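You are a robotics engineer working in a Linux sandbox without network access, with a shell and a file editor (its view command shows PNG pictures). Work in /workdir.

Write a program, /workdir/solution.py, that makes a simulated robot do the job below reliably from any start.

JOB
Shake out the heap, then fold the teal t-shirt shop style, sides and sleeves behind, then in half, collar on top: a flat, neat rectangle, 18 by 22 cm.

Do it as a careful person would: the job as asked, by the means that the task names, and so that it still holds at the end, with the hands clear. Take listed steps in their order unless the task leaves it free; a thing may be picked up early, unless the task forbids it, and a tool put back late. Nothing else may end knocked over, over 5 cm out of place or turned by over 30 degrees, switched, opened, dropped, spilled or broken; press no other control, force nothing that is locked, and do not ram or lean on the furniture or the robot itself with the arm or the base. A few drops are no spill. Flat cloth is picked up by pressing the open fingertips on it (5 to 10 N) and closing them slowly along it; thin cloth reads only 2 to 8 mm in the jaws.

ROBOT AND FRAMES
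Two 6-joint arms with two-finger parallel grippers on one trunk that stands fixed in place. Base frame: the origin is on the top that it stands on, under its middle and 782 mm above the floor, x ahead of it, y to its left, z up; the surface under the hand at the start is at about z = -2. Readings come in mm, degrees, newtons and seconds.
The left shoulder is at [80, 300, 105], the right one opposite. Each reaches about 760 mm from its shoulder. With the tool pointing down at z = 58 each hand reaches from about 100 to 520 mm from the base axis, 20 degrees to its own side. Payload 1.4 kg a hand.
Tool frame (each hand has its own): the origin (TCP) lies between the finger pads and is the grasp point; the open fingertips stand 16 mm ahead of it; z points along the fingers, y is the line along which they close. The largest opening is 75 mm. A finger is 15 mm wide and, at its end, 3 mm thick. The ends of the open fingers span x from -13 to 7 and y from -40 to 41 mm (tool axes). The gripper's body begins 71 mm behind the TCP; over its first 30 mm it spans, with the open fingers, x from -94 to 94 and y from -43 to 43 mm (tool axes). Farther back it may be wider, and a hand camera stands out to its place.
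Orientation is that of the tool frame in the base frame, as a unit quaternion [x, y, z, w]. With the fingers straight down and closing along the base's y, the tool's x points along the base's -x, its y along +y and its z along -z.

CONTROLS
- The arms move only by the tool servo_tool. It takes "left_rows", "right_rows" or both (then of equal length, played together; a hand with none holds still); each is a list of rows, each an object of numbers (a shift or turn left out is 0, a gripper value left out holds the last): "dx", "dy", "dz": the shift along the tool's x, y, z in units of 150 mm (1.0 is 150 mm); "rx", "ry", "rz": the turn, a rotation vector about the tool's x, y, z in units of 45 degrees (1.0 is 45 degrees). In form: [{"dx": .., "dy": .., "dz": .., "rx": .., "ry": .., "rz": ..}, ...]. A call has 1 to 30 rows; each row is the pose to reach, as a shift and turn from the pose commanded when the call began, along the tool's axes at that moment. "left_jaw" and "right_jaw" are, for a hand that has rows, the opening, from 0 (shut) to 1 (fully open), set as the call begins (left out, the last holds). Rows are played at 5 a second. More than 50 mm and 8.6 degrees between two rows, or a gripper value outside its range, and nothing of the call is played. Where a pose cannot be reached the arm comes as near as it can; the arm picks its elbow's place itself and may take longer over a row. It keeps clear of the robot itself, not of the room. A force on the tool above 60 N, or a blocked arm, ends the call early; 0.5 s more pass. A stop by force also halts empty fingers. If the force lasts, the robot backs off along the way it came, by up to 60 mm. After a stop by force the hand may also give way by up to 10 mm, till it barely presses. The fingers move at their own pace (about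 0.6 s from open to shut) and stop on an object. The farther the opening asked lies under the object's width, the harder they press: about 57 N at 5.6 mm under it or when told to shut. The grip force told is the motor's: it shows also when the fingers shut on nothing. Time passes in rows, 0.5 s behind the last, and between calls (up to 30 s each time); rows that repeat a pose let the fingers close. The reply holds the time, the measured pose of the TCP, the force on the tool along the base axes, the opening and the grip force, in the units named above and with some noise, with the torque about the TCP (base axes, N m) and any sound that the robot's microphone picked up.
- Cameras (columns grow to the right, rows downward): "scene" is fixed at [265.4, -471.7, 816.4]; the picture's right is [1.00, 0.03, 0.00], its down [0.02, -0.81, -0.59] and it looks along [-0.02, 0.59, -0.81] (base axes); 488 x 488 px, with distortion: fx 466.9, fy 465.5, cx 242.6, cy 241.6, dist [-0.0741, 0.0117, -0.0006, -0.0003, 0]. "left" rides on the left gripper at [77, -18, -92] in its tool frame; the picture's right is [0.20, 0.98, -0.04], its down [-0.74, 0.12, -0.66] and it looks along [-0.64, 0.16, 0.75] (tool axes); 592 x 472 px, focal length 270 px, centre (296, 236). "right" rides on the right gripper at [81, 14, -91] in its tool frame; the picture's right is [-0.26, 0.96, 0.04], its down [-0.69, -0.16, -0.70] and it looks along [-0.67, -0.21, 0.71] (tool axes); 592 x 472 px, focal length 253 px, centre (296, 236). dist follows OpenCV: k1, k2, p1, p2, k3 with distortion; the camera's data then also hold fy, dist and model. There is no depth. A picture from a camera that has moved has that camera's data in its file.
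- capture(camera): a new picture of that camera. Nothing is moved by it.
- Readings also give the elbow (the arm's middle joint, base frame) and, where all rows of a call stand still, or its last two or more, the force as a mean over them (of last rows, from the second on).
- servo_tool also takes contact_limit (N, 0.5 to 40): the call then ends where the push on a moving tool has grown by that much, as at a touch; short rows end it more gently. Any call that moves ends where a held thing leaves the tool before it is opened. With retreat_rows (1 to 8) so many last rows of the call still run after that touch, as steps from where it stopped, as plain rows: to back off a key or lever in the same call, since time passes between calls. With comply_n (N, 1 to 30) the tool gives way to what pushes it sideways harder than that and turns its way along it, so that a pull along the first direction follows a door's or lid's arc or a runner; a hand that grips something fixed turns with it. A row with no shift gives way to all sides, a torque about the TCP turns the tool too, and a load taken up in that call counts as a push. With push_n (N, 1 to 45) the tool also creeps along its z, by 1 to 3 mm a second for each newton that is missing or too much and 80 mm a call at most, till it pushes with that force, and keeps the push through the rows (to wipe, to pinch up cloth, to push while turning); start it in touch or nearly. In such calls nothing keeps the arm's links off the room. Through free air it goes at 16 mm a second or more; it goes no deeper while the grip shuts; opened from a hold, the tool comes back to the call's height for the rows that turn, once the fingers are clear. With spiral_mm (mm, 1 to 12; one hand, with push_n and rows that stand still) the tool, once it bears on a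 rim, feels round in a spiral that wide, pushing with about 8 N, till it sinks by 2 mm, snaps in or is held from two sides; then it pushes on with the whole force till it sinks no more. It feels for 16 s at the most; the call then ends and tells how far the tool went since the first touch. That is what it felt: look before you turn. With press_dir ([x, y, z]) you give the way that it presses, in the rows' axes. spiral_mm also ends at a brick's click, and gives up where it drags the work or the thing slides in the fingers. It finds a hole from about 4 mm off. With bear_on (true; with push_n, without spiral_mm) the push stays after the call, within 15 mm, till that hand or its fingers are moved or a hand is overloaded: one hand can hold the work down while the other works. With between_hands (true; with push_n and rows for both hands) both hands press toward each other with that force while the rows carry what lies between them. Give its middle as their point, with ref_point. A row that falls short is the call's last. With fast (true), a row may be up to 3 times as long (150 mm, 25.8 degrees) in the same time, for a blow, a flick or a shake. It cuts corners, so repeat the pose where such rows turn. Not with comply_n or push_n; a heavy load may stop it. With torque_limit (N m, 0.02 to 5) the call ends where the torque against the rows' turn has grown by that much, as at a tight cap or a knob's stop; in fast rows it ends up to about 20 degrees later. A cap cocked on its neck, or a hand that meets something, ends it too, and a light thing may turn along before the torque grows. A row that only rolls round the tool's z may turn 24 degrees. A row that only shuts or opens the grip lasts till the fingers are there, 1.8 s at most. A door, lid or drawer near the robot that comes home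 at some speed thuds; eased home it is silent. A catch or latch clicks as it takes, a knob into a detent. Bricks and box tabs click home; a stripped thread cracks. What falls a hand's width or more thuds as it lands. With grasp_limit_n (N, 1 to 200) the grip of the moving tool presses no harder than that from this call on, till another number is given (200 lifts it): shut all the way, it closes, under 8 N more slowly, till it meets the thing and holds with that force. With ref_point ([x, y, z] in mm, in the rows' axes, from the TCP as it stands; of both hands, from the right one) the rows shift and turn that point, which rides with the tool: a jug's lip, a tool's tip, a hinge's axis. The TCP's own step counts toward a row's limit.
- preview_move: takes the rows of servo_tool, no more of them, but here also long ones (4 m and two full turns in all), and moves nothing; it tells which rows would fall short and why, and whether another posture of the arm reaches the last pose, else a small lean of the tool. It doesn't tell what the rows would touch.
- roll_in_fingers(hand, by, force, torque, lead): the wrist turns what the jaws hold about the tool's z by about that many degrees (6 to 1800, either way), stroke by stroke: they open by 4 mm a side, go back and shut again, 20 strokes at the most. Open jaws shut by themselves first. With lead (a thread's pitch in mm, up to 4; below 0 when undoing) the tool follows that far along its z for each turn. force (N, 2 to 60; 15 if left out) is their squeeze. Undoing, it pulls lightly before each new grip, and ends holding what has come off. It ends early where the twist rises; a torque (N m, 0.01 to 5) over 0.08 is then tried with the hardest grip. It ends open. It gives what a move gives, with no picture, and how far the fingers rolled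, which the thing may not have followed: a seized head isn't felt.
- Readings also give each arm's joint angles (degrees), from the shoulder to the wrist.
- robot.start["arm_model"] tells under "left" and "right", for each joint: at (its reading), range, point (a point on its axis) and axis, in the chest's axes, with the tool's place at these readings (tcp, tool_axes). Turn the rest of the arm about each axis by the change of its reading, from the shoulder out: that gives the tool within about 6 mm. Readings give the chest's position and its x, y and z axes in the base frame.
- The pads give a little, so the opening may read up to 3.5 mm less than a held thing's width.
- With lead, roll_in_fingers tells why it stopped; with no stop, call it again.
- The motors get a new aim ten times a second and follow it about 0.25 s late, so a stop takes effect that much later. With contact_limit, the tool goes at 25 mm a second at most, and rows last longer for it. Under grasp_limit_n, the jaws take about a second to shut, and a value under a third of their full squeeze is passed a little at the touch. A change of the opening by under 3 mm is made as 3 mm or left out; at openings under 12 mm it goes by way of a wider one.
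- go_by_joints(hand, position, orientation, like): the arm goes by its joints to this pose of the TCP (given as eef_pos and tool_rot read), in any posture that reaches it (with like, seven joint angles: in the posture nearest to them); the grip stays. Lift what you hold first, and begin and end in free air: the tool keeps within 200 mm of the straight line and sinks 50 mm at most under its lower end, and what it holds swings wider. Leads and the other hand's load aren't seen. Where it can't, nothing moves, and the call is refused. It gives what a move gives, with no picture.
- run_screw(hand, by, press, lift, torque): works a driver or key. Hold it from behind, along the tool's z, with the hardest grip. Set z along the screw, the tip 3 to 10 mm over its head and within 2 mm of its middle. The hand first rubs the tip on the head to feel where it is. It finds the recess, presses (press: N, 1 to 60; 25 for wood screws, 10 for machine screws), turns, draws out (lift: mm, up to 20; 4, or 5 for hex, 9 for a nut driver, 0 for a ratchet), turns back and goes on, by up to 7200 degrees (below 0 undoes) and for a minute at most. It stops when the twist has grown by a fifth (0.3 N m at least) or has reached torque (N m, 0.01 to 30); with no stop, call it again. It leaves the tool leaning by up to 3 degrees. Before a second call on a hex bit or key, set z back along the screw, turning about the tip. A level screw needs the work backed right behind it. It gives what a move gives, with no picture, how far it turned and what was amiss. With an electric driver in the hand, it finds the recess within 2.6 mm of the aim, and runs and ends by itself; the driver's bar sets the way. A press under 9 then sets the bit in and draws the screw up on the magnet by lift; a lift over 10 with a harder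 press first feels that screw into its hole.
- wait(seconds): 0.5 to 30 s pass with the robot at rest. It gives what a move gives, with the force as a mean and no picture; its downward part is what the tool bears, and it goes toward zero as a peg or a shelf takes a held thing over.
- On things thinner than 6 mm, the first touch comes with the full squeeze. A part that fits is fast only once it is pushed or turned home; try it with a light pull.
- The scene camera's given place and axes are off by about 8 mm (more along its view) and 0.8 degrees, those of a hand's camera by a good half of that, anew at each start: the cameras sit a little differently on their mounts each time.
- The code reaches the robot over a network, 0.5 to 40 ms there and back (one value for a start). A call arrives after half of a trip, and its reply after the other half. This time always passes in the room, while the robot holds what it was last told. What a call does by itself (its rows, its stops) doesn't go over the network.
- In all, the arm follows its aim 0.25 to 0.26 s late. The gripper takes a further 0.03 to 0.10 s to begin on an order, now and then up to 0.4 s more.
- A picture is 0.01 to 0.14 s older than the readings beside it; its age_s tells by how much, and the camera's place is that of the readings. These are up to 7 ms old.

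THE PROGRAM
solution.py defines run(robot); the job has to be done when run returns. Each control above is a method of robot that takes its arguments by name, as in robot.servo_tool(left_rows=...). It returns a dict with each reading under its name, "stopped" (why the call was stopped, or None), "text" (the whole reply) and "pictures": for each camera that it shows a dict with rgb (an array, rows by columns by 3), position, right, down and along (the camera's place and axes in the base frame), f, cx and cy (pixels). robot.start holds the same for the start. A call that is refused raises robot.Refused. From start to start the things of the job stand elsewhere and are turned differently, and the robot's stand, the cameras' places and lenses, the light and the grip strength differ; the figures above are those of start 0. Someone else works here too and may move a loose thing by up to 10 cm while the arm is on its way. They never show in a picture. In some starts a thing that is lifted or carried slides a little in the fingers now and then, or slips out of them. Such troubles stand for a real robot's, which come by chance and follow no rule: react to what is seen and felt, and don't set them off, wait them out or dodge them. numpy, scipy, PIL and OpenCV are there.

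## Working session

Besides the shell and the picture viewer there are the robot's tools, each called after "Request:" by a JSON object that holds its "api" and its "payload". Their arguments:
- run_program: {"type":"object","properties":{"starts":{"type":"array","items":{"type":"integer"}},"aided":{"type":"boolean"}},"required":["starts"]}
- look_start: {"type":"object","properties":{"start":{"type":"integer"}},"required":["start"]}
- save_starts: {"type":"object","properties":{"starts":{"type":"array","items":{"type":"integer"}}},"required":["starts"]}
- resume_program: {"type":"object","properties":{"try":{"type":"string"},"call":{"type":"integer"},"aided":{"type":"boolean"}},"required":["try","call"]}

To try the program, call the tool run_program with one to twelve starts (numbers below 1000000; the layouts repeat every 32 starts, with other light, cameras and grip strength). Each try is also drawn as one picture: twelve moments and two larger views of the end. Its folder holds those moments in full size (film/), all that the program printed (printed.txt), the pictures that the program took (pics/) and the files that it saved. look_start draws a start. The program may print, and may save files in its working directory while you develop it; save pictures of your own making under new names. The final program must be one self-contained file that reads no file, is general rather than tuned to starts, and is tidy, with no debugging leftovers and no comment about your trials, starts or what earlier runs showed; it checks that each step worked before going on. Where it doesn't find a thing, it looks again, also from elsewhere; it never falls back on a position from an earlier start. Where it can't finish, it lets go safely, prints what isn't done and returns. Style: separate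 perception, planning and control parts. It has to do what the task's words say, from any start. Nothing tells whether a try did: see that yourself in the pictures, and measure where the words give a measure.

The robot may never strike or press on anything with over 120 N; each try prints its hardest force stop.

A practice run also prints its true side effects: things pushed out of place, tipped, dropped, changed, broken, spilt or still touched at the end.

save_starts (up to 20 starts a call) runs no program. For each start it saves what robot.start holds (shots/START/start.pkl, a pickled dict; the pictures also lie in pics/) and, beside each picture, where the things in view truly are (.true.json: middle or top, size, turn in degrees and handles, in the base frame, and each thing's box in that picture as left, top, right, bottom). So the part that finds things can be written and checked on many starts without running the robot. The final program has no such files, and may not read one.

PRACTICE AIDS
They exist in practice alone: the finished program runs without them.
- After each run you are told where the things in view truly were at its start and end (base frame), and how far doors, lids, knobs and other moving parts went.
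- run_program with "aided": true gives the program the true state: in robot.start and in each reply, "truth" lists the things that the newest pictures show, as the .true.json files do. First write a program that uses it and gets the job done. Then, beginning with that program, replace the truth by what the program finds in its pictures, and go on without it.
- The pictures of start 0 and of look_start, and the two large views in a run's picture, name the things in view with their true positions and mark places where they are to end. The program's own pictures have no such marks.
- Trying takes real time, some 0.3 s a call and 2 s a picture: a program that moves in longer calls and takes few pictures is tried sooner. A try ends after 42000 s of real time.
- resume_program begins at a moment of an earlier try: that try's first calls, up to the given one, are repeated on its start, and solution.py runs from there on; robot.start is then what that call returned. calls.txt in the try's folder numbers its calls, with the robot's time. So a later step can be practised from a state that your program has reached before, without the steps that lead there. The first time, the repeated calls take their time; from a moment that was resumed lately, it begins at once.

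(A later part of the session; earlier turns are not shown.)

View /workdir/view/sheet0.png

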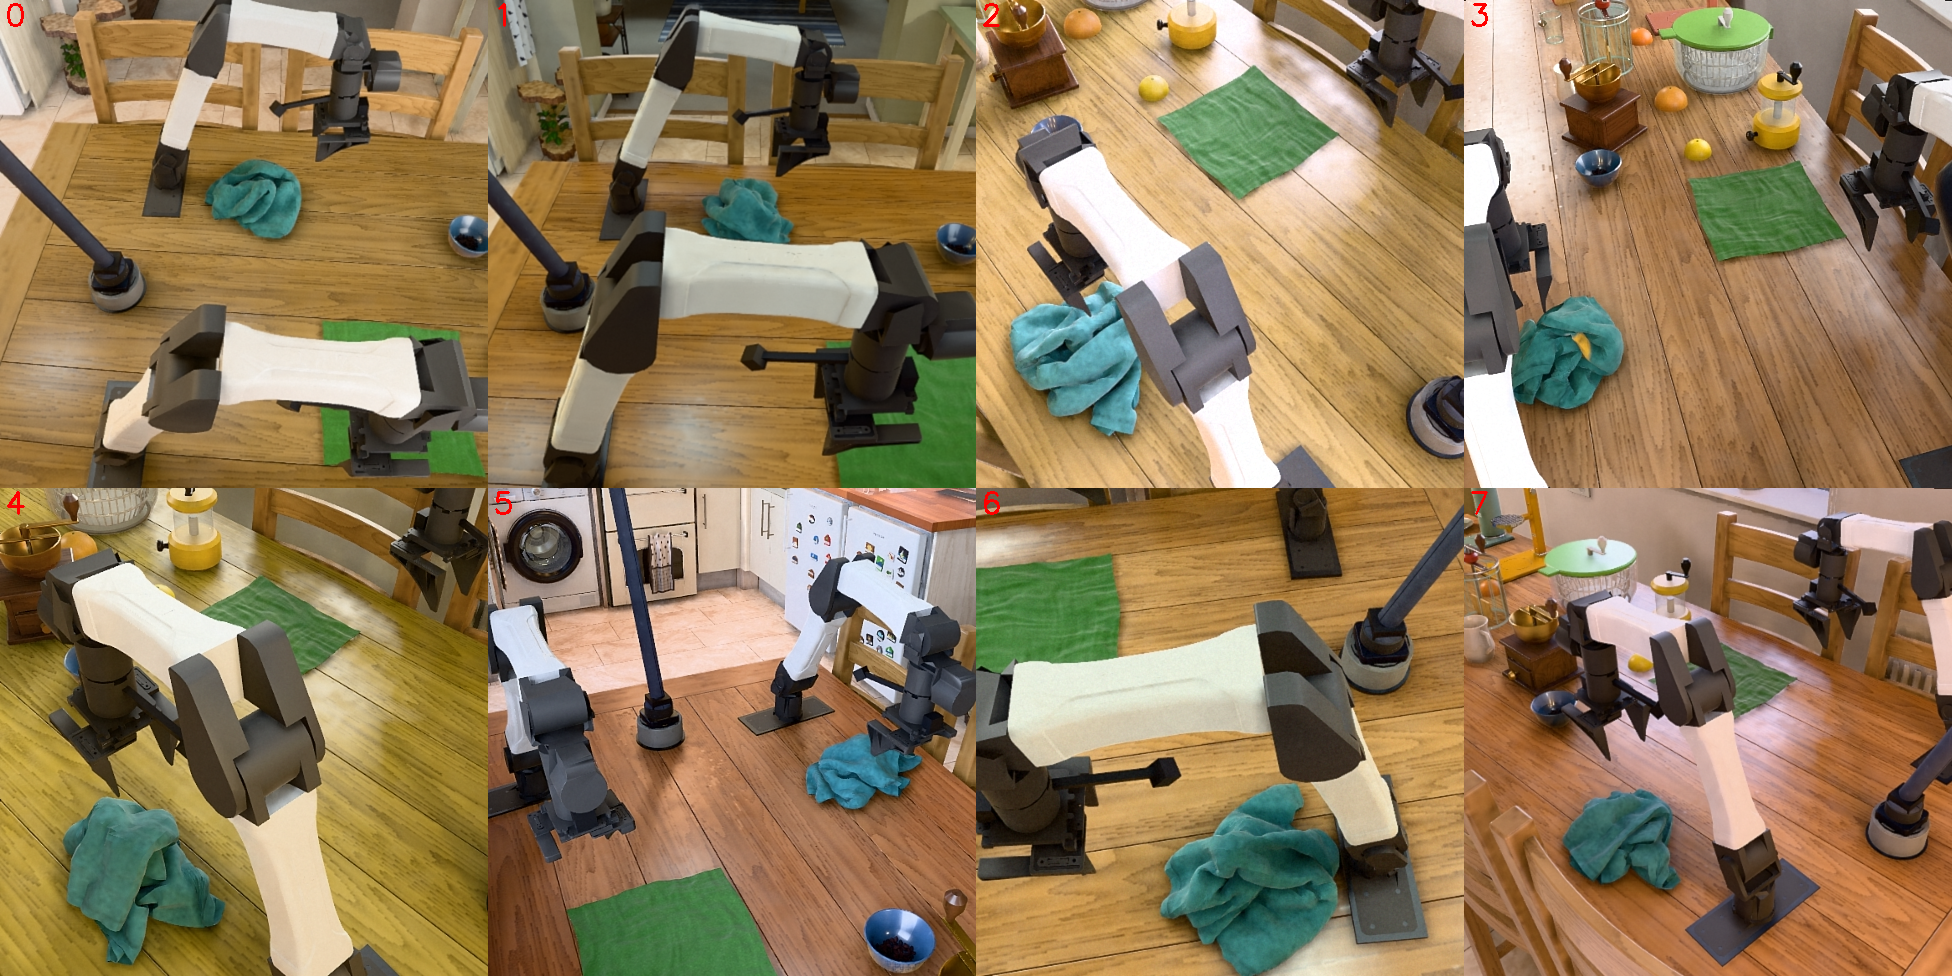

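View /workdir/view/sheet1.png

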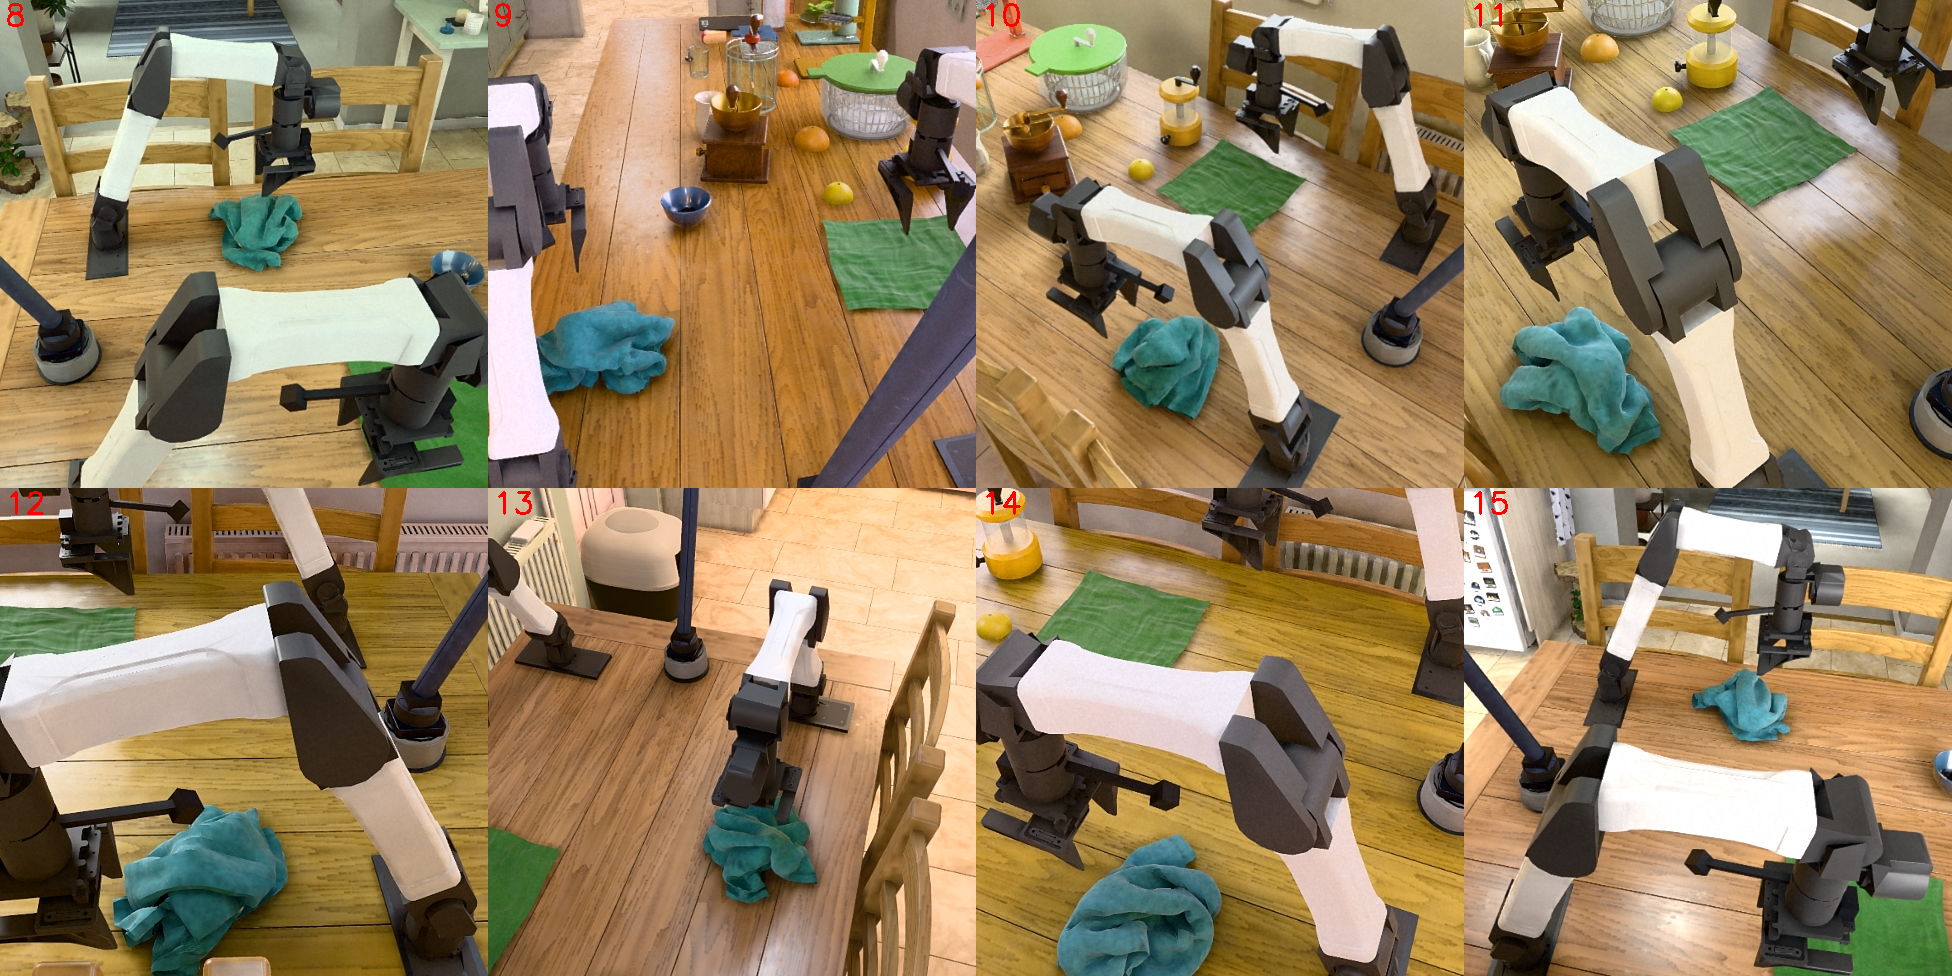

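View /workdir/view/sheet2.png

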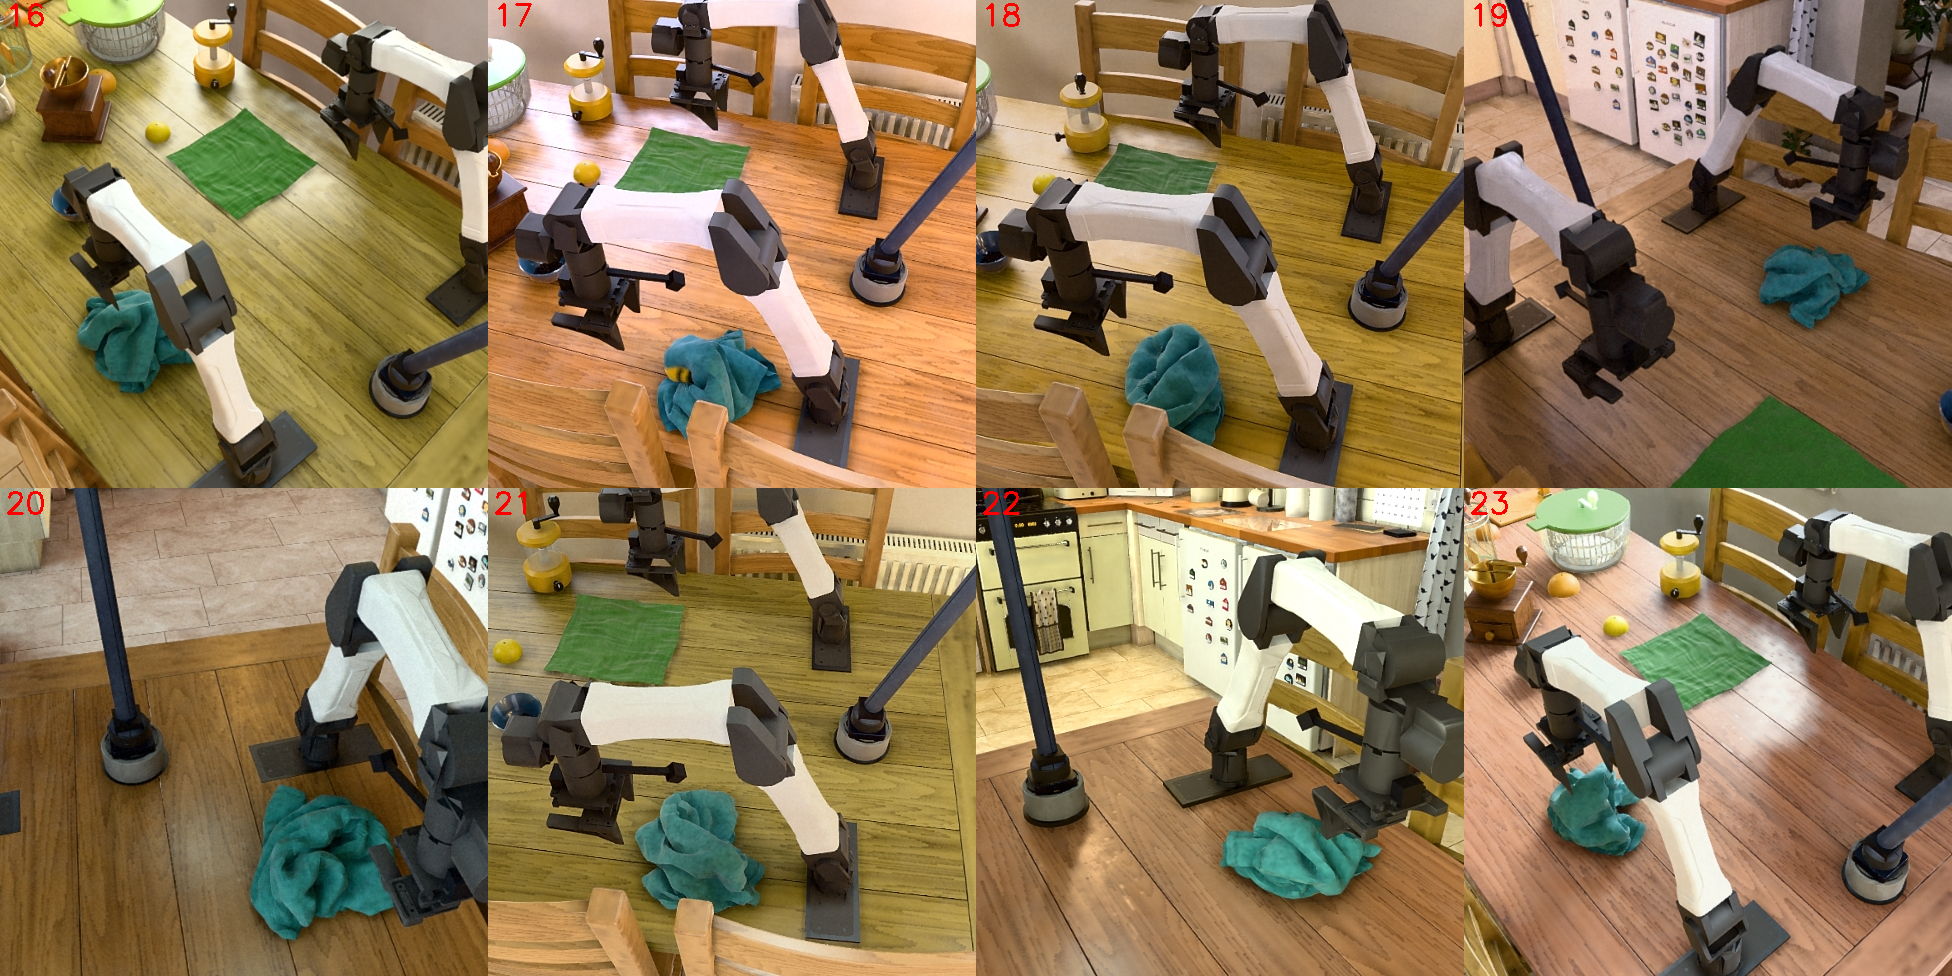

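View /workdir/view/sheet3.png

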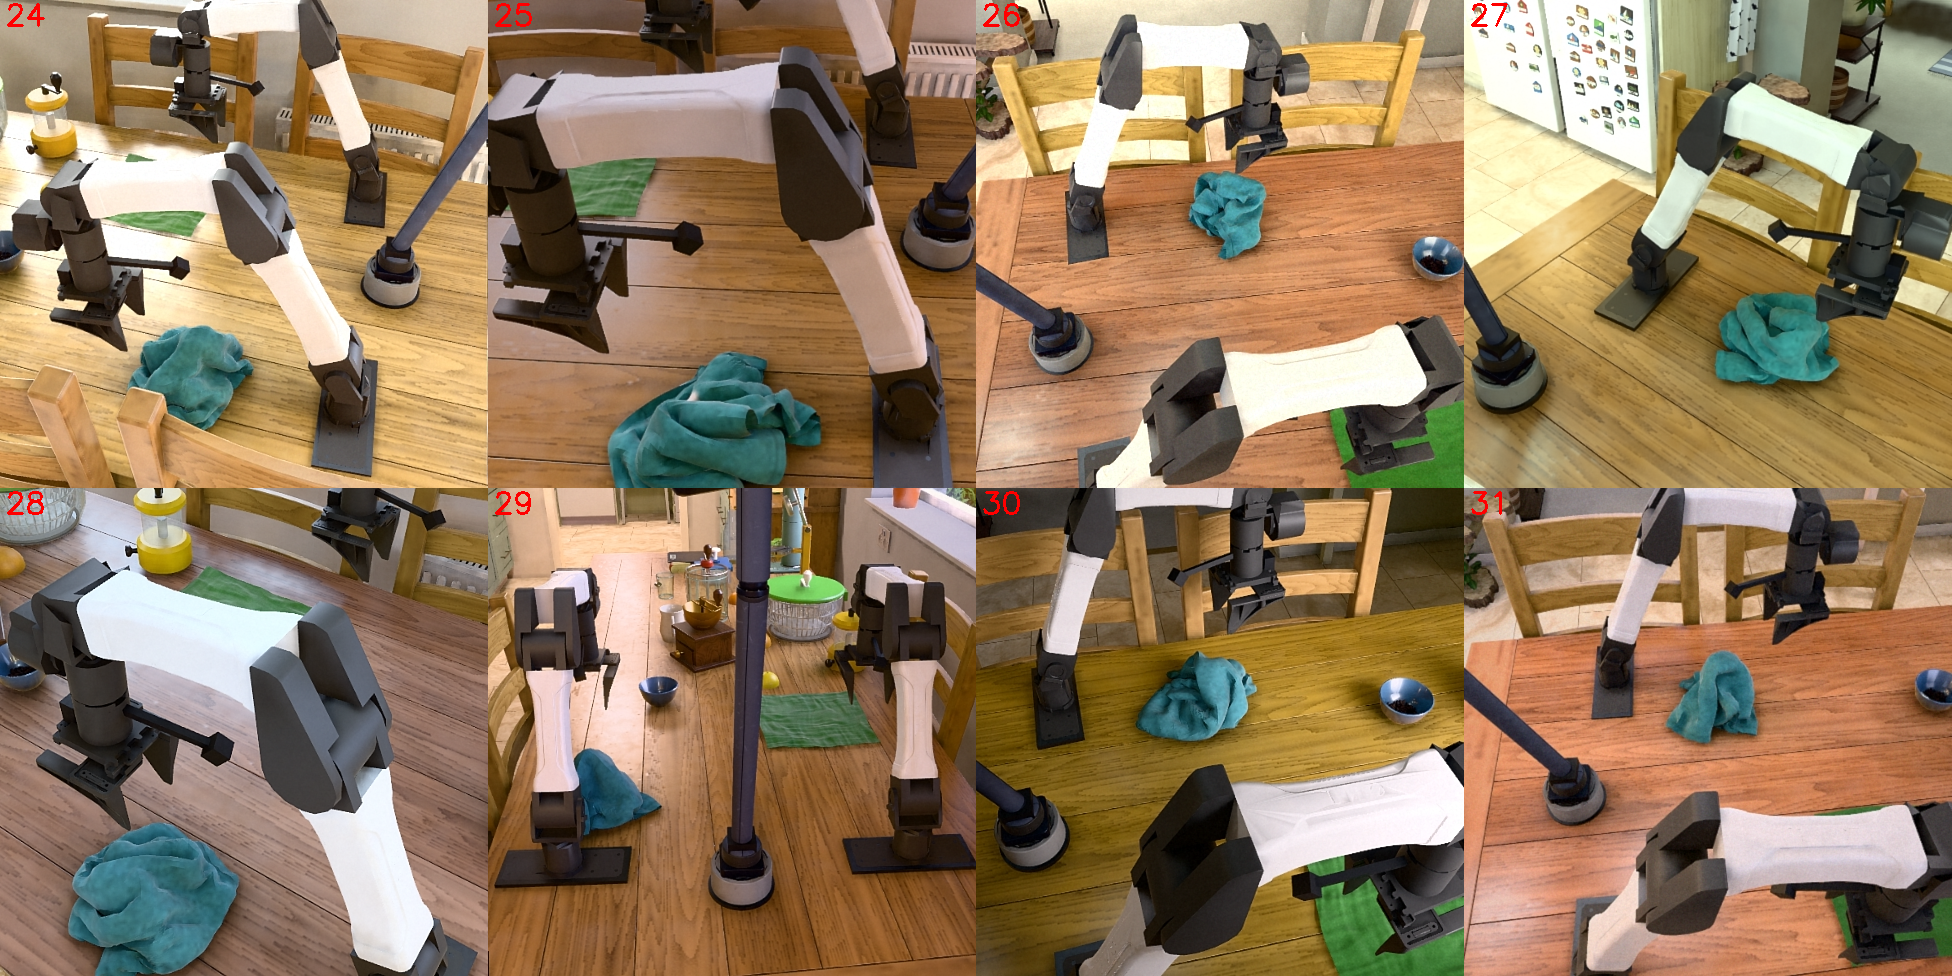

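```bash
cd /workdir && cat > dev/info.py <<'E'
import pickle, numpy as np
np.set_printoptions(precision=2,suppress=True,linewidth=200)
from scipy.spatial.transform import Rotation as Rot
for i in range(32):
    s=pickle.load(open(f'shots/{i}/start.pkl','rb'))
    o=[]
    for h in ('left','right'):
        R=Rot.from_quat(s[h+'_tool_rot']).as_matrix(); p=np.array(s[h+'_eef_pos']); c=s['pictures'][h]
        o+= [p, R.T@(c['position']-p), R.T@c['along'], c['f'], 'dist' in c]
    print(i,*o)
E
python3 dev/info.py
```

```text
0 [396.9 297.2 133.1] [ 78.46 -18.44 -92.03] [-0.64  0.16  0.75] 270.0 False [ 399.3 -297.7  130.8] [ 80.83  13.08 -91.13] [-0.67 -0.21  0.71] 253.2 False
1 [399.  297.4 120.6] [ 85.23 -19.21 -92.  ] [-0.69  0.17  0.71] 221.3 False [ 397.  -297.5  131.3] [ 76.74  17.65 -91.89] [-0.61 -0.07  0.79] 269.2 False
2 [396.9 297.4 132.2] [ 86.48 -23.14 -95.56] [-0.6   0.16  0.78] 252.4 False [ 399.7 -296.9  130.9] [ 73.75  20.54 -92.23] [-0.59 -0.08  0.8 ] 264.7 False
3 [397.5 297.2 133. ] [ 85.08 -19.2  -89.69] [-0.69  0.13  0.71] 269.9 False [ 397.5 -297.4  132. ] [ 85.08  14.18 -96.07] [-0.7  -0.09  0.7 ] 226.2 False
4 [398.1 297.2 131.9] [ 79.9  -16.57 -91.9 ] [-0.65  0.12  0.75] 225.0 False [ 398.5 -297.3  131. ] [ 78.82  21.43 -91.59] [-0.69 -0.07  0.72] 223.4 False
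5 [399.9 297.3 113.6] [ 85.87 -14.5  -95.7 ] [-0.6   0.08  0.79] 239.1 False [ 397.7 -299.3  132.5] [ 79.77  17.12 -93.11] [-0.66 -0.13  0.74] 252.1 False
6 [396.9 297.5 133.1] [ 87.36 -19.04 -95.88] [-0.65  0.07  0.76] 257.2 False [ 398.5 -297.5  131. ] [ 79.81  15.4  -94.86] [-0.59 -0.19  0.78] 222.6 False
7 [398.2 297.3 134.5] [ 79.78 -16.55 -94.56] [-0.69  0.12  0.71] 273.7 False [ 398.2 -297.8  131.1] [ 79.34  15.64 -93.13] [-0.63 -0.09  0.78] 252.4 False
8 [398.8 297.5 123.6] [ 78.41 -15.2  -94.52] [-0.66  0.14  0.73] 244.3 False [ 399.7 -297.2  130.8] [ 81.77  16.25 -91.06] [-0.7  -0.09  0.7 ] 222.8 False
9 [397.7 297.3 134.8] [ 78.48 -20.84 -92.18] [-0.64  0.19  0.75] 261.5 False [ 398.8 -297.3  131.1] [ 84.24  18.96 -94.42] [-0.7  -0.11  0.71] 250.6 False
10 [397.4 297.2 133.5] [ 82.73 -12.02 -91.36] [-0.58  0.15  0.8 ] 249.0 False [ 399.1 -297.1  131.3] [ 75.41  17.24 -91.  ] [-0.66 -0.14  0.74] 224.1 False
11 [396.9 297.2 133.1] [ 82.04 -10.36 -91.07] [-0.63  0.12  0.77] 246.6 False [ 396.9 -297.4  131.2] [ 76.67  16.58 -91.86] [-0.62 -0.07  0.78] 267.8 False
12 [399.9 297.1 108.8] [ 82.76 -22.23 -91.68] [-0.61  0.1   0.79] 268.5 False [ 399.2 -297.8  130.6] [ 76.86  18.11 -92.39] [-0.65 -0.15  0.75] 220.2 False
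13 [399.2 297.2 130.8] [ 80.47 -18.96 -90.77] [-0.62  0.16  0.77] 235.8 False [ 399.3 -297.6  130.7] [ 78.25  14.58 -92.84] [-0.65 -0.08  0.76] 247.4 False
14 [396.4 296.9 132. ] [ 84.16 -21.44 -95.97] [-0.63  0.08  0.78] 241.6 False [ 397.2 -297.5  131.3] [ 78.42  20.51 -95.96] [-0.67 -0.09  0.73] 268.9 False
15 [398.3 297.8 132.1] [ 83.21 -14.78 -94.87] [-0.64  0.14  0.75] 242.5 False [ 398.7 -297.7  131. ] [ 78.77  11.31 -92.93] [-0.62 -0.15  0.77] 233.3 False
16 [397.7 297.  138.4] [ 83.98 -20.84 -95.08] [-0.69  0.13  0.71] 271.8 False [ 398.  -297.7  131. ] [ 84.98  12.06 -95.3 ] [-0.59 -0.17  0.79] 223.2 False
17 [399.5 297.2 118.5] [ 75.83 -17.74 -90.55] [-0.67  0.14  0.73] 231.1 False [ 398.6 -297.4  131. ] [ 79.49  13.53 -91.74] [-0.65 -0.17  0.74] 227.9 False
18 [398.7 297.3 131.6] [ 78.48 -12.44 -92.64] [-0.61  0.1   0.78] 238.4 False [ 398.4 -297.8  130.9] [ 82.17  14.15 -95.77] [-0.68 -0.18  0.71] 261.8 False
19 [398.9 296.8 123. ] [ 76.44 -20.74 -90.54] [-0.7   0.15  0.7 ] 249.6 False [ 397.4 -297.4  132.1] [ 82.96  11.88 -94.19] [-0.71 -0.14  0.7 ] 266.2 False
20 [396.3 297.8 131.9] [ 78.83 -14.09 -90.87] [-0.57  0.16  0.81] 233.7 False [ 399.  -297.4  131. ] [ 73.82  17.87 -91.97] [-0.66 -0.08  0.75] 240.8 False
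21 [398.7 297.1 129. ] [ 80.7  -11.02 -91.52] [-0.68  0.08  0.73] 231.3 False [ 399.6 -297.3  130.4] [ 82.87  19.1  -95.92] [-0.7  -0.11  0.71] 226.4 False
22 [399.  296.8 114.8] [ 82.1  -18.75 -96.08] [-0.68  0.15  0.72] 267.2 False [ 398.8 -297.4  130.9] [ 79.19  14.24 -92.73] [-0.59 -0.13  0.8 ] 263.0 False
23 [398.  297.8 131.2] [ 80.77 -14.66 -96.4 ] [-0.68  0.09  0.73] 226.2 False [ 397.7 -297.5  131. ] [ 83.14   9.61 -90.54] [-0.63 -0.13  0.77] 255.3 False
24 [399.7 297.1 109.8] [ 80.93 -16.03 -91.95] [-0.58  0.18  0.8 ] 268.2 False [ 399.  -297.3  130.7] [ 87.59   9.55 -95.09] [-0.6  -0.17  0.79] 232.9 False
25 [398.6 297.1 136.1] [ 82.88 -15.12 -91.88] [-0.61  0.18  0.77] 224.8 False [ 399.1 -297.3  131.2] [ 76.19  13.34 -90.63] [-0.58 -0.18  0.79] 260.3 False
26 [399.2 297.6 129. ] [ 83.31 -21.73 -94.5 ] [-0.67  0.2   0.72] 264.2 False [ 399.2 -297.5  130.9] [ 81.77  10.54 -95.53] [-0.62 -0.14  0.77] 249.1 False
27 [398.1 297.1 132.2] [ 86.82 -18.66 -95.4 ] [-0.62  0.11  0.78] 237.2 False [ 398.9 -297.1  131. ] [ 77.88  18.55 -96.11] [-0.6  -0.17  0.78] 225.9 False
28 [398.4 297.  132. ] [ 82.8  -11.45 -92.06] [-0.63  0.17  0.76] 259.5 False [ 398.4 -297.4  130.8] [ 76.14  17.59 -90.8 ] [-0.7  -0.12  0.7 ] 219.5 False
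29 [398.  297.1 135. ] [ 81.58 -21.24 -93.87] [-0.57  0.16  0.81] 235.4 False [ 399.4 -297.6  131. ] [ 82.04  19.38 -95.58] [-0.63 -0.12  0.77] 230.4 False
30 [398.2 297.3 133.1] [ 82.89 -19.33 -95.98] [-0.64  0.1   0.76] 232.6 False [ 398.9 -297.4  131. ] [ 75.78  16.35 -92.36] [-0.65 -0.2   0.73] 229.9 False
31 [398.6 297.1 131.8] [ 84.99 -14.82 -93.55] [-0.65  0.1   0.75] 274.8 False [ 398.3 -297.4  131. ] [ 76.49   9.49 -91.55] [-0.67 -0.14  0.73] 274.8 False
```

```bash
cd /workdir && cat > dev/kin.py <<'E'
import numpy as np
from scipy.spatial.transform import Rotation as Rot

HANDS = ("left", "right")
SIDE = {"left": 1.0, "right": -1.0}
UPPER, FORE, FORE_BEND, LINK4, HAND_LEN = 264.0, 252.2, np.radians(13.76), 74.1, 166.1
SHOULDER_OUT, SHOULDER_Z = 20.0, 105.0
Q_LOW = np.radians([-140.0, -86.0, 4.0, -86.0, -86.0, -116.0])
Q_HIGH = np.radians([140.0, 116.0, 173.0, 87.0, 86.0, 116.0])

def rx(a):
    c, s = np.cos(a), np.sin(a)
    return np.array([[1, 0, 0], [0, c, -s], [0, s, c]])
def ry(a):
    c, s = np.cos(a), np.sin(a)
    return np.array([[c, 0, s], [0, 1, 0], [-s, 0, c]])
def rz(a):
    c, s = np.cos(a), np.sin(a)
    return np.array([[c, -s, 0], [s, c, 0], [0, 0, 1]])
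def unit(v):
    v = np.asarray(v, float)
    return v / max(np.linalg.norm(v), 1e-9)
def arm_base(hand):
    return np.array([60.0, 300.0 * SIDE[hand], 0.0])

def fk(hand, q, links=False):
    R = rz(q[0])
    sh = arm_base(hand) + R @ [SHOULDER_OUT, 0, SHOULDER_Z]
    el = sh + R @ ry(q[1]) @ [0, 0, UPPER]
    j4 = el + R @ ry(q[1] + q[2] - FORE_BEND) @ [0, 0, FORE]
    R = R @ ry(q[1] + q[2] + q[3])
    w = j4 + R[:, 2] * LINK4
    R = R @ rx(q[4]) @ rz(q[5])
    p = w + R[:, 2] * HAND_LEN
    return (p, R, [sh, el, j4, w]) if links else (p, R)

def ik(hand, p, R):
    w = np.asarray(p, float) - R[:, 2] * HAND_LEN - arm_base(hand)
    q0 = np.arctan2(w[1], w[0])
    L = rz(-q0) @ R
    z = L[:, 2]
    q4 = -np.arcsin(np.clip(z[1], -1, 1))
    pitch = np.arctan2(z[0], z[2])
    if pitch < -1.2:
        pitch += 2 * np.pi
    M = (ry(pitch) @ rx(q4)).T @ L
    q5 = np.arctan2(M[1, 0], M[0, 0])
    a = np.hypot(w[0], w[1]) - SHOULDER_OUT - LINK4 * np.sin(pitch)
    b = w[2] - SHOULDER_Z - LINK4 * np.cos(pitch)
    c = (a * a + b * b - UPPER ** 2 - FORE ** 2) / (2 * UPPER * FORE)
    if abs(c) > 0.995:
        return None
    bend = np.arccos(c)
    q1 = np.arctan2(a, b) - np.arctan2(FORE * np.sin(bend), UPPER + FORE * c)
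    q2 = bend + FORE_BEND
    q = np.array([q0, q1, q2, pitch - q1 - q2, q4, q5])
    return q if np.all(q >= Q_LOW) and np.all(q <= Q_HIGH) else None

def q_of(hand, r):
    j = np.array(r[hand + "_joint angles"]); s = SIDE[hand]
    return np.radians([-s * j[0], j[1], j[3], j[4], -s * (j[5] - 90), -s * j[6]])
E
cat > dev/t1.py <<'E'
import pickle,sys; sys.path.insert(0,'dev')
from kin import *
np.set_printoptions(precision=3,suppress=True,linewidth=200)
s=pickle.load(open('shots/0/start.pkl','rb'))
for h in HANDS:
    q=q_of(h,s); p,R=fk(h,q); print(p,Rot.from_matrix(R).as_quat(), s[h+'_eef_pos'], s[h+'_tool_rot'], np.degrees(ik(h,p,R)), np.degrees(q))
# max height per tilt at centre line
for x in (200,300,400,500):
  for tilt in (0,20,40,60,90,120):
    zs=[]
    for z in range(0,900,10):
        d=np.array([x,0,0])-arm_base('left'); yaw=np.arctan2(d[1],d[0])
        R=rz(yaw)@ry(np.pi-np.radians(tilt))
        if ik('left',[x,0,z],R) is not None: zs.append(z)
    print(x,tilt,zs[:1],zs[-1:])
E
python3 dev/t1.py
```

```text
[440.855 297.136 133.268] [-0.003  1.    -0.003 -0.001] [396.9, 297.2, 133.1] [-0.002, 1.0, -0.003, -0.001] [-0.3 24.8 72.4 82.9  0.3 -0.6] [-0.3 24.8 72.4 82.9  0.3 -0.6]
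[ 443.197 -298.083  130.889] [0.003 1.    0.002 0.003] [399.3, -297.7, 130.8] [0.003, 1.0, 0.002, 0.003] [ 0.2 24.9 72.8 82.  -0.2  0.5] [ 0.2 24.9 72.8 82.  -0.2  0.5]
200 0 [0] [160]
200 20 [0] [270]
200 40 [0] [380]
200 60 [0] [480]
200 90 [170] [610]
200 120 [310] [730]
300 0 [0] [140]
300 20 [0] [260]
300 40 [0] [370]
300 60 [0] [470]
300 90 [130] [600]
300 120 [320] [710]
400 0 [0] [90]
400 20 [0] [230]
400 40 [0] [350]
400 60 [0] [440]
400 90 [110] [580]
400 120 [320] [680]
500 0 [] []
500 20 [0] [160]
500 40 [0] [290]
500 60 [0] [400]
500 90 [50] [540]
500 120 [300] [640]
```

```bash
cd /workdir && python3 - <<'E'
s=open('dev/kin.py').read()
s=s.replace("LINK4, HAND_LEN = 264.0, 252.2, np.radians(13.76), 74.1, 166.1","LINK4 = 264.0, 252.2, np.radians(13.76), 74.1\nWRIST_TO_TCP = np.array([44.0, 0.0, 166.1])")
s=s.replace("R[:, 2] * HAND_LEN","R @ WRIST_TO_TCP")
open('dev/kin.py','w').write(s)
E
python3 dev/t1.py
cat > dev/t2.py <<'E'
import pickle,sys; sys.path.insert(0,'dev')
from kin import *
from scipy.optimize import minimize
np.set_printoptions(precision=2,suppress=True,linewidth=200)
# overview pose search
camp=np.array([80,-17,-92.]); 
look=unit([-0.35,0.08,0.93])
for tgt in ([320,60,0],):
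  for H in (350,400,450,500,550):
    res=[]
    for k in range(40):
        def f(q):
            p,R=fk('left',q); c=p+R@camp; d=unit(np.array(tgt)-c)
            return 1e5*(1-d@(R@look))+ (c[2]-H)**2+0.1*np.sum((c[:2]-tgt[:2])**2)
        r=minimize(f,np.random.uniform(Q_LOW,Q_HIGH),bounds=list(zip(Q_LOW,Q_HIGH)))
        res.append((r.fun,r.x))
    res.sort(key=lambda a:a[0])
    q=res[0][1];p,R=fk('left',q); print(H,res[0][0],np.degrees(q),p,p+R@camp,R[:,2])
E
python3 dev/t2.py
```

```text
[396.856 296.906 133.347] [-0.003  1.    -0.003 -0.001] [396.9, 297.2, 133.1] [-0.002, 1.0, -0.003, -0.001] [-0.3 24.8 72.4 82.9  0.3 -0.6] [-0.3 24.8 72.4 82.9  0.3 -0.6]
[ 399.199 -297.852  130.66 ] [0.003 1.    0.002 0.003] [399.3, -297.7, 130.8] [0.003, 1.0, 0.002, 0.003] [ 0.2 24.9 72.8 82.  -0.2  0.5] [ 0.2 24.9 72.8 82.  -0.2  0.5]
200 0 [0] [150]
200 20 [0] [250]
200 40 [0] [350]
200 60 [0] [440]
200 90 [130] [570]
200 120 [260] [690]
300 0 [0] [120]
300 20 [0] [230]
300 40 [0] [330]
300 60 [0] [430]
300 90 [90] [560]
300 120 [280] [680]
400 0 [0] [40]
400 20 [0] [190]
400 40 [0] [300]
400 60 [0] [390]
400 90 [60] [530]
400 120 [290] [660]
500 0 [] []
500 20 [0] [70]
500 40 [0] [220]
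500 60 [0] [340]
500 90 [0] [490]
500 120 [270] [610]
350 5.5360627443838954e-11 [ -22.72   -4.58   90.26   81.25   16.73 -116.  ] [310.62 102.14 234.72] [320.  60. 350.] [ 0.09 -0.35 -0.93]
400 69.74211270286723 [ -21.28   -7.07   83.18   87.     18.22 -116.  ] [300.68 110.22 279.57] [304.69  73.83 397.1 ] [ 0.14 -0.39 -0.91]
450 777.0545928432737 [ -18.68  -14.05   82.8    87.     21.13 -116.  ] [283.15 122.43 317.91] [275.56  96.53 438.02] [ 0.25 -0.46 -0.85]
500 2582.162690230978 [ -16.78  -17.69   79.57   87.     23.9  -116.  ] [271.97 128.05 355.1 ] [252.45 111.32 475.49] [ 0.34 -0.52 -0.78]
550 5735.439769408918 [ -15.18  -18.6    74.21   87.     26.8  -116.  ] [266.19 129.86 392.33] [235.42 121.59 511.23] [ 0.41 -0.58 -0.71]
```

```bash
cd /workdir && cat > dev/probe1.py <<'E'
import time, pickle, os
np.set_printoptions(precision=1,suppress=True,linewidth=200)
def show(tag, r):
    print('==',tag, 'wall %.1f'%(time.time()-T0)); print(r['text']); 
    if 'truth' in r: print([t for t in (r['truth'] if isinstance(r['truth'],list) else r['truth']['things']) if 'shirt' in t['name']])
def rows_to(p0,R0,p1,R1,step=40,turn=8):
    d=R0.T@(np.array(p1)-p0); rv=Rot.from_matrix(R0.T@R1).as_rotvec(degrees=True)
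    n=int(np.ceil(max(np.linalg.norm(d)/step,np.linalg.norm(rv)/turn,1)))
    return [dict(zip(('dx','dy','dz','rx','ry','rz'),map(float,np.r_[d/150,rv/45]*k/n))) for k in range(1,n+1)]
def run(robot):
    global T0
    T0=time.time()
    print(os.getcwd(), list(robot.start.keys()))
    cmd={}
    def go(h,p,R):
        r=robot.go_by_joints(hand=h,position=list(map(float,p)),orientation=list(map(float,Rot.from_matrix(R).as_quat())))
        cmd[h]=(np.array(p,float),R); print('cmd',p); show('go',r); return r
    def mv(h,p,R,**k):
        r=robot.servo_tool(**{h+'_rows':rows_to(*cmd[h],p,R)},**k); cmd[h]=(np.array(p,float),R); print('cmd',p); show('mv',r); return r
    def cap(c):
        r=robot.capture(camera=c); show('cap '+c,r); return r
    q=np.radians([-18,-14,83,85,21,-112])
    go('left',*fk('left',q))
    go('right',*fk('right',q*[-1,1,1,1,-1,-1]))
    for c in ('left','right','scene'): cap(c)
    D=ry(np.pi)
    go('left',[277,259,140],D)
    mv('left',[277,259,35],D)
    mv('left',[277,259,35],D,left_jaw=0)
    mv('left',[300,200,300],rz(-0.4)@ry(np.pi-0.8))
    mv('left',[330,100,560],rz(-0.64)@ry(np.pi/2))
    for c in ('left','right','scene'): cap(c)
    go('right',[200,-180,280],rz(0.75)@ry(np.pi/2+0.2))
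    cap('right')
    mv('left',[330,300,300],rz(0)@ry(np.pi-0.8))
    mv('left',[330,100,130],rz(-0.6)@ry(np.pi-0.3))
    mv('left',[300,-100,50],rz(-0.9)@ry(np.pi-0.3))
    mv('left',[300,-100,50],rz(-0.9)@ry(np.pi-0.3),left_jaw=1)
    mv('left',[300,-50,150],rz(-0.9)@ry(np.pi-0.4))
    go('left',*fk('left',q))
    go('right',*fk('right',q*[-1,1,1,1,-1,-1]))
    for c in ('left','right','scene'): cap(c)
E
cat dev/kin.py dev/probe1.py > solution.py
```

```text
(no output)
```

Request:
{"api": "run_program", "payload": {"starts": [0], "aided": true}}

```text
start 0: the program crashed; ended at 12 s after 14 calls; force stops 0; side effects: child tee is still touched; picture: runs/004_start0/film.png
truly, at the start (base frame, mm): teal t-shirt middle [277.0, 259.0, 21.0], its own corners (two of the hem, then the upper outer ends) [[252.0, 240.0, -1.0], [235.0, 181.0, -1.0], [240.0, 177.0, 15.0], [284.0, 305.0, -1.0]], the middle of its top edge [174.0, 226.0, 2.0], 23% lying open; green napkin middle [525.0, -191.0, -2.0], its own corners [[655.0, -331.0, -2.0], [666.0, -71.0, -2.0], [404.0, -56.0, -2.0], [392.0, -316.0, -2.0]], 100% lying open; bean bowl middle [726.0, 133.0, 23.0], turned 103.0 degrees; wind-up lantern middle [793.0, -297.0, 73.0], turned 144.0 degrees; lemon half middle [746.0, -131.0, 14.0], turned 91.0 degrees
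truly, at the end (base frame, mm): teal t-shirt middle [352.0, 80.0, 530.0], its own corners (two of the hem, then the upper outer ends) [[349.0, 71.0, 528.0], [337.0, 33.0, 484.0], [317.0, 18.0, 534.0], [390.0, 126.0, 386.0]], the middle of its top edge [309.0, 51.0, 446.0], 14% lying open; green napkin middle [525.0, -191.0, -2.0], its own corners [[655.0, -331.0, -2.0], [666.0, -71.0, -2.0], [404.0, -56.0, -2.0], [392.0, -316.0, -2.0]], 100% lying open
right_grasp_force: 0.1
right_joint angles: [18.0, -13.9, 0.0, 82.9, 84.7, 69.2, 111.5]
right_elbow: [19.2, -312.8, 361.1]
left joints allow a turn about the tool's z of: [110.0, -110.0]
chest position: [0.0, -0.0, 104.9]
chest axes: [[1.0, 0.0, 0.0], [0.0, 1.0, 0.0], [0.0, 0.0, 1.0]]
[{'name': 'teal t-shirt', 'centre': [353.0, 79.0, 530.0], 'corners': [[289.0, 70.0, 499.0], [373.0, -19.0, 525.0], [445.0, 61.0, 543.0], [351.0, 169.0, 427.0]], 'top_z': 623.0, 'own_corners': [[349.0, 71.0, 528.0], [339.0, 35.0, 483.0], [318.0, 17.0, 535.0], [400.0, 118.0, 387.0]], 'lies_open': 0.14, 'neck': [310.0, 46.0, 448.0]}]
== cap left wall 79.0
taken
[{'name': 'teal t-shirt', 'centre': [353.0, 79.0, 530.0], 'corners': [[289.0, 71.0, 499.0], [374.0, -19.0, 525.0], [445.0, 61.0, 542.0], [351.0, 171.0, 427.0]], 'top_z': 623.0, 'own_corners': [[349.0, 71.0, 528.0], [339.0, 36.0, 482.0], [318.0, 18.0, 534.0], [398.0, 119.0, 387.0]], 'lies_open': 0.14, 'neck': [309.0, 48.0, 447.0]}]
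== cap right wall 79.9
taken
[{'name': 'teal t-shirt', 'centre': [353.0, 80.0, 530.0], 'corners': [[288.0, 76.0, 510.0], [374.0, -19.0, 525.0], [444.0, 61.0, 542.0], [350.0, 174.0, 428.0]], 'top_z': 623.0, 'own_corners': [[349.0, 71.0, 528.0], [339.0, 36.0, 482.0], [318.0, 18.0, 534.0], [395.0, 121.0, 387.0]], 'lies_open': 0.14, 'neck': [309.0, 50.0, 446.0]}]
== cap scene wall 81.0
taken
[{'name': 'teal t-shirt', 'centre': [352.0, 80.0, 530.0], 'corners': [[288.0, 77.0, 510.0], [374.0, -20.0, 526.0], [444.0, 62.0, 541.0], [348.0, 175.0, 429.0]], 'top_z': 623.0, 'own_corners': [[349.0, 71.0, 528.0], [338.0, 35.0, 483.0], [318.0, 18.0, 534.0], [392.0, 124.0, 386.0]], 'lies_open': 0.14, 'neck': [308.0, 52.0, 446.0]}]
Traceback (most recent call last):
  File "solution.py", line 95, in run
    go('right',[200,-180,280],rz(0.75)@ry(np.pi/2+0.2))
    ~~^^^^^^^^^^^^^^^^^^^^^^^^^^^^^^^^^^^^^^^^^^^^^^^^^
  File "solution.py", line 78, in go
    r=robot.go_by_joints(hand=h,position=list(map(float,p)),orientation=list(map(float,Rot.from_matrix(R).as_quat())))
Refused: it found no way there; nothing moved
```

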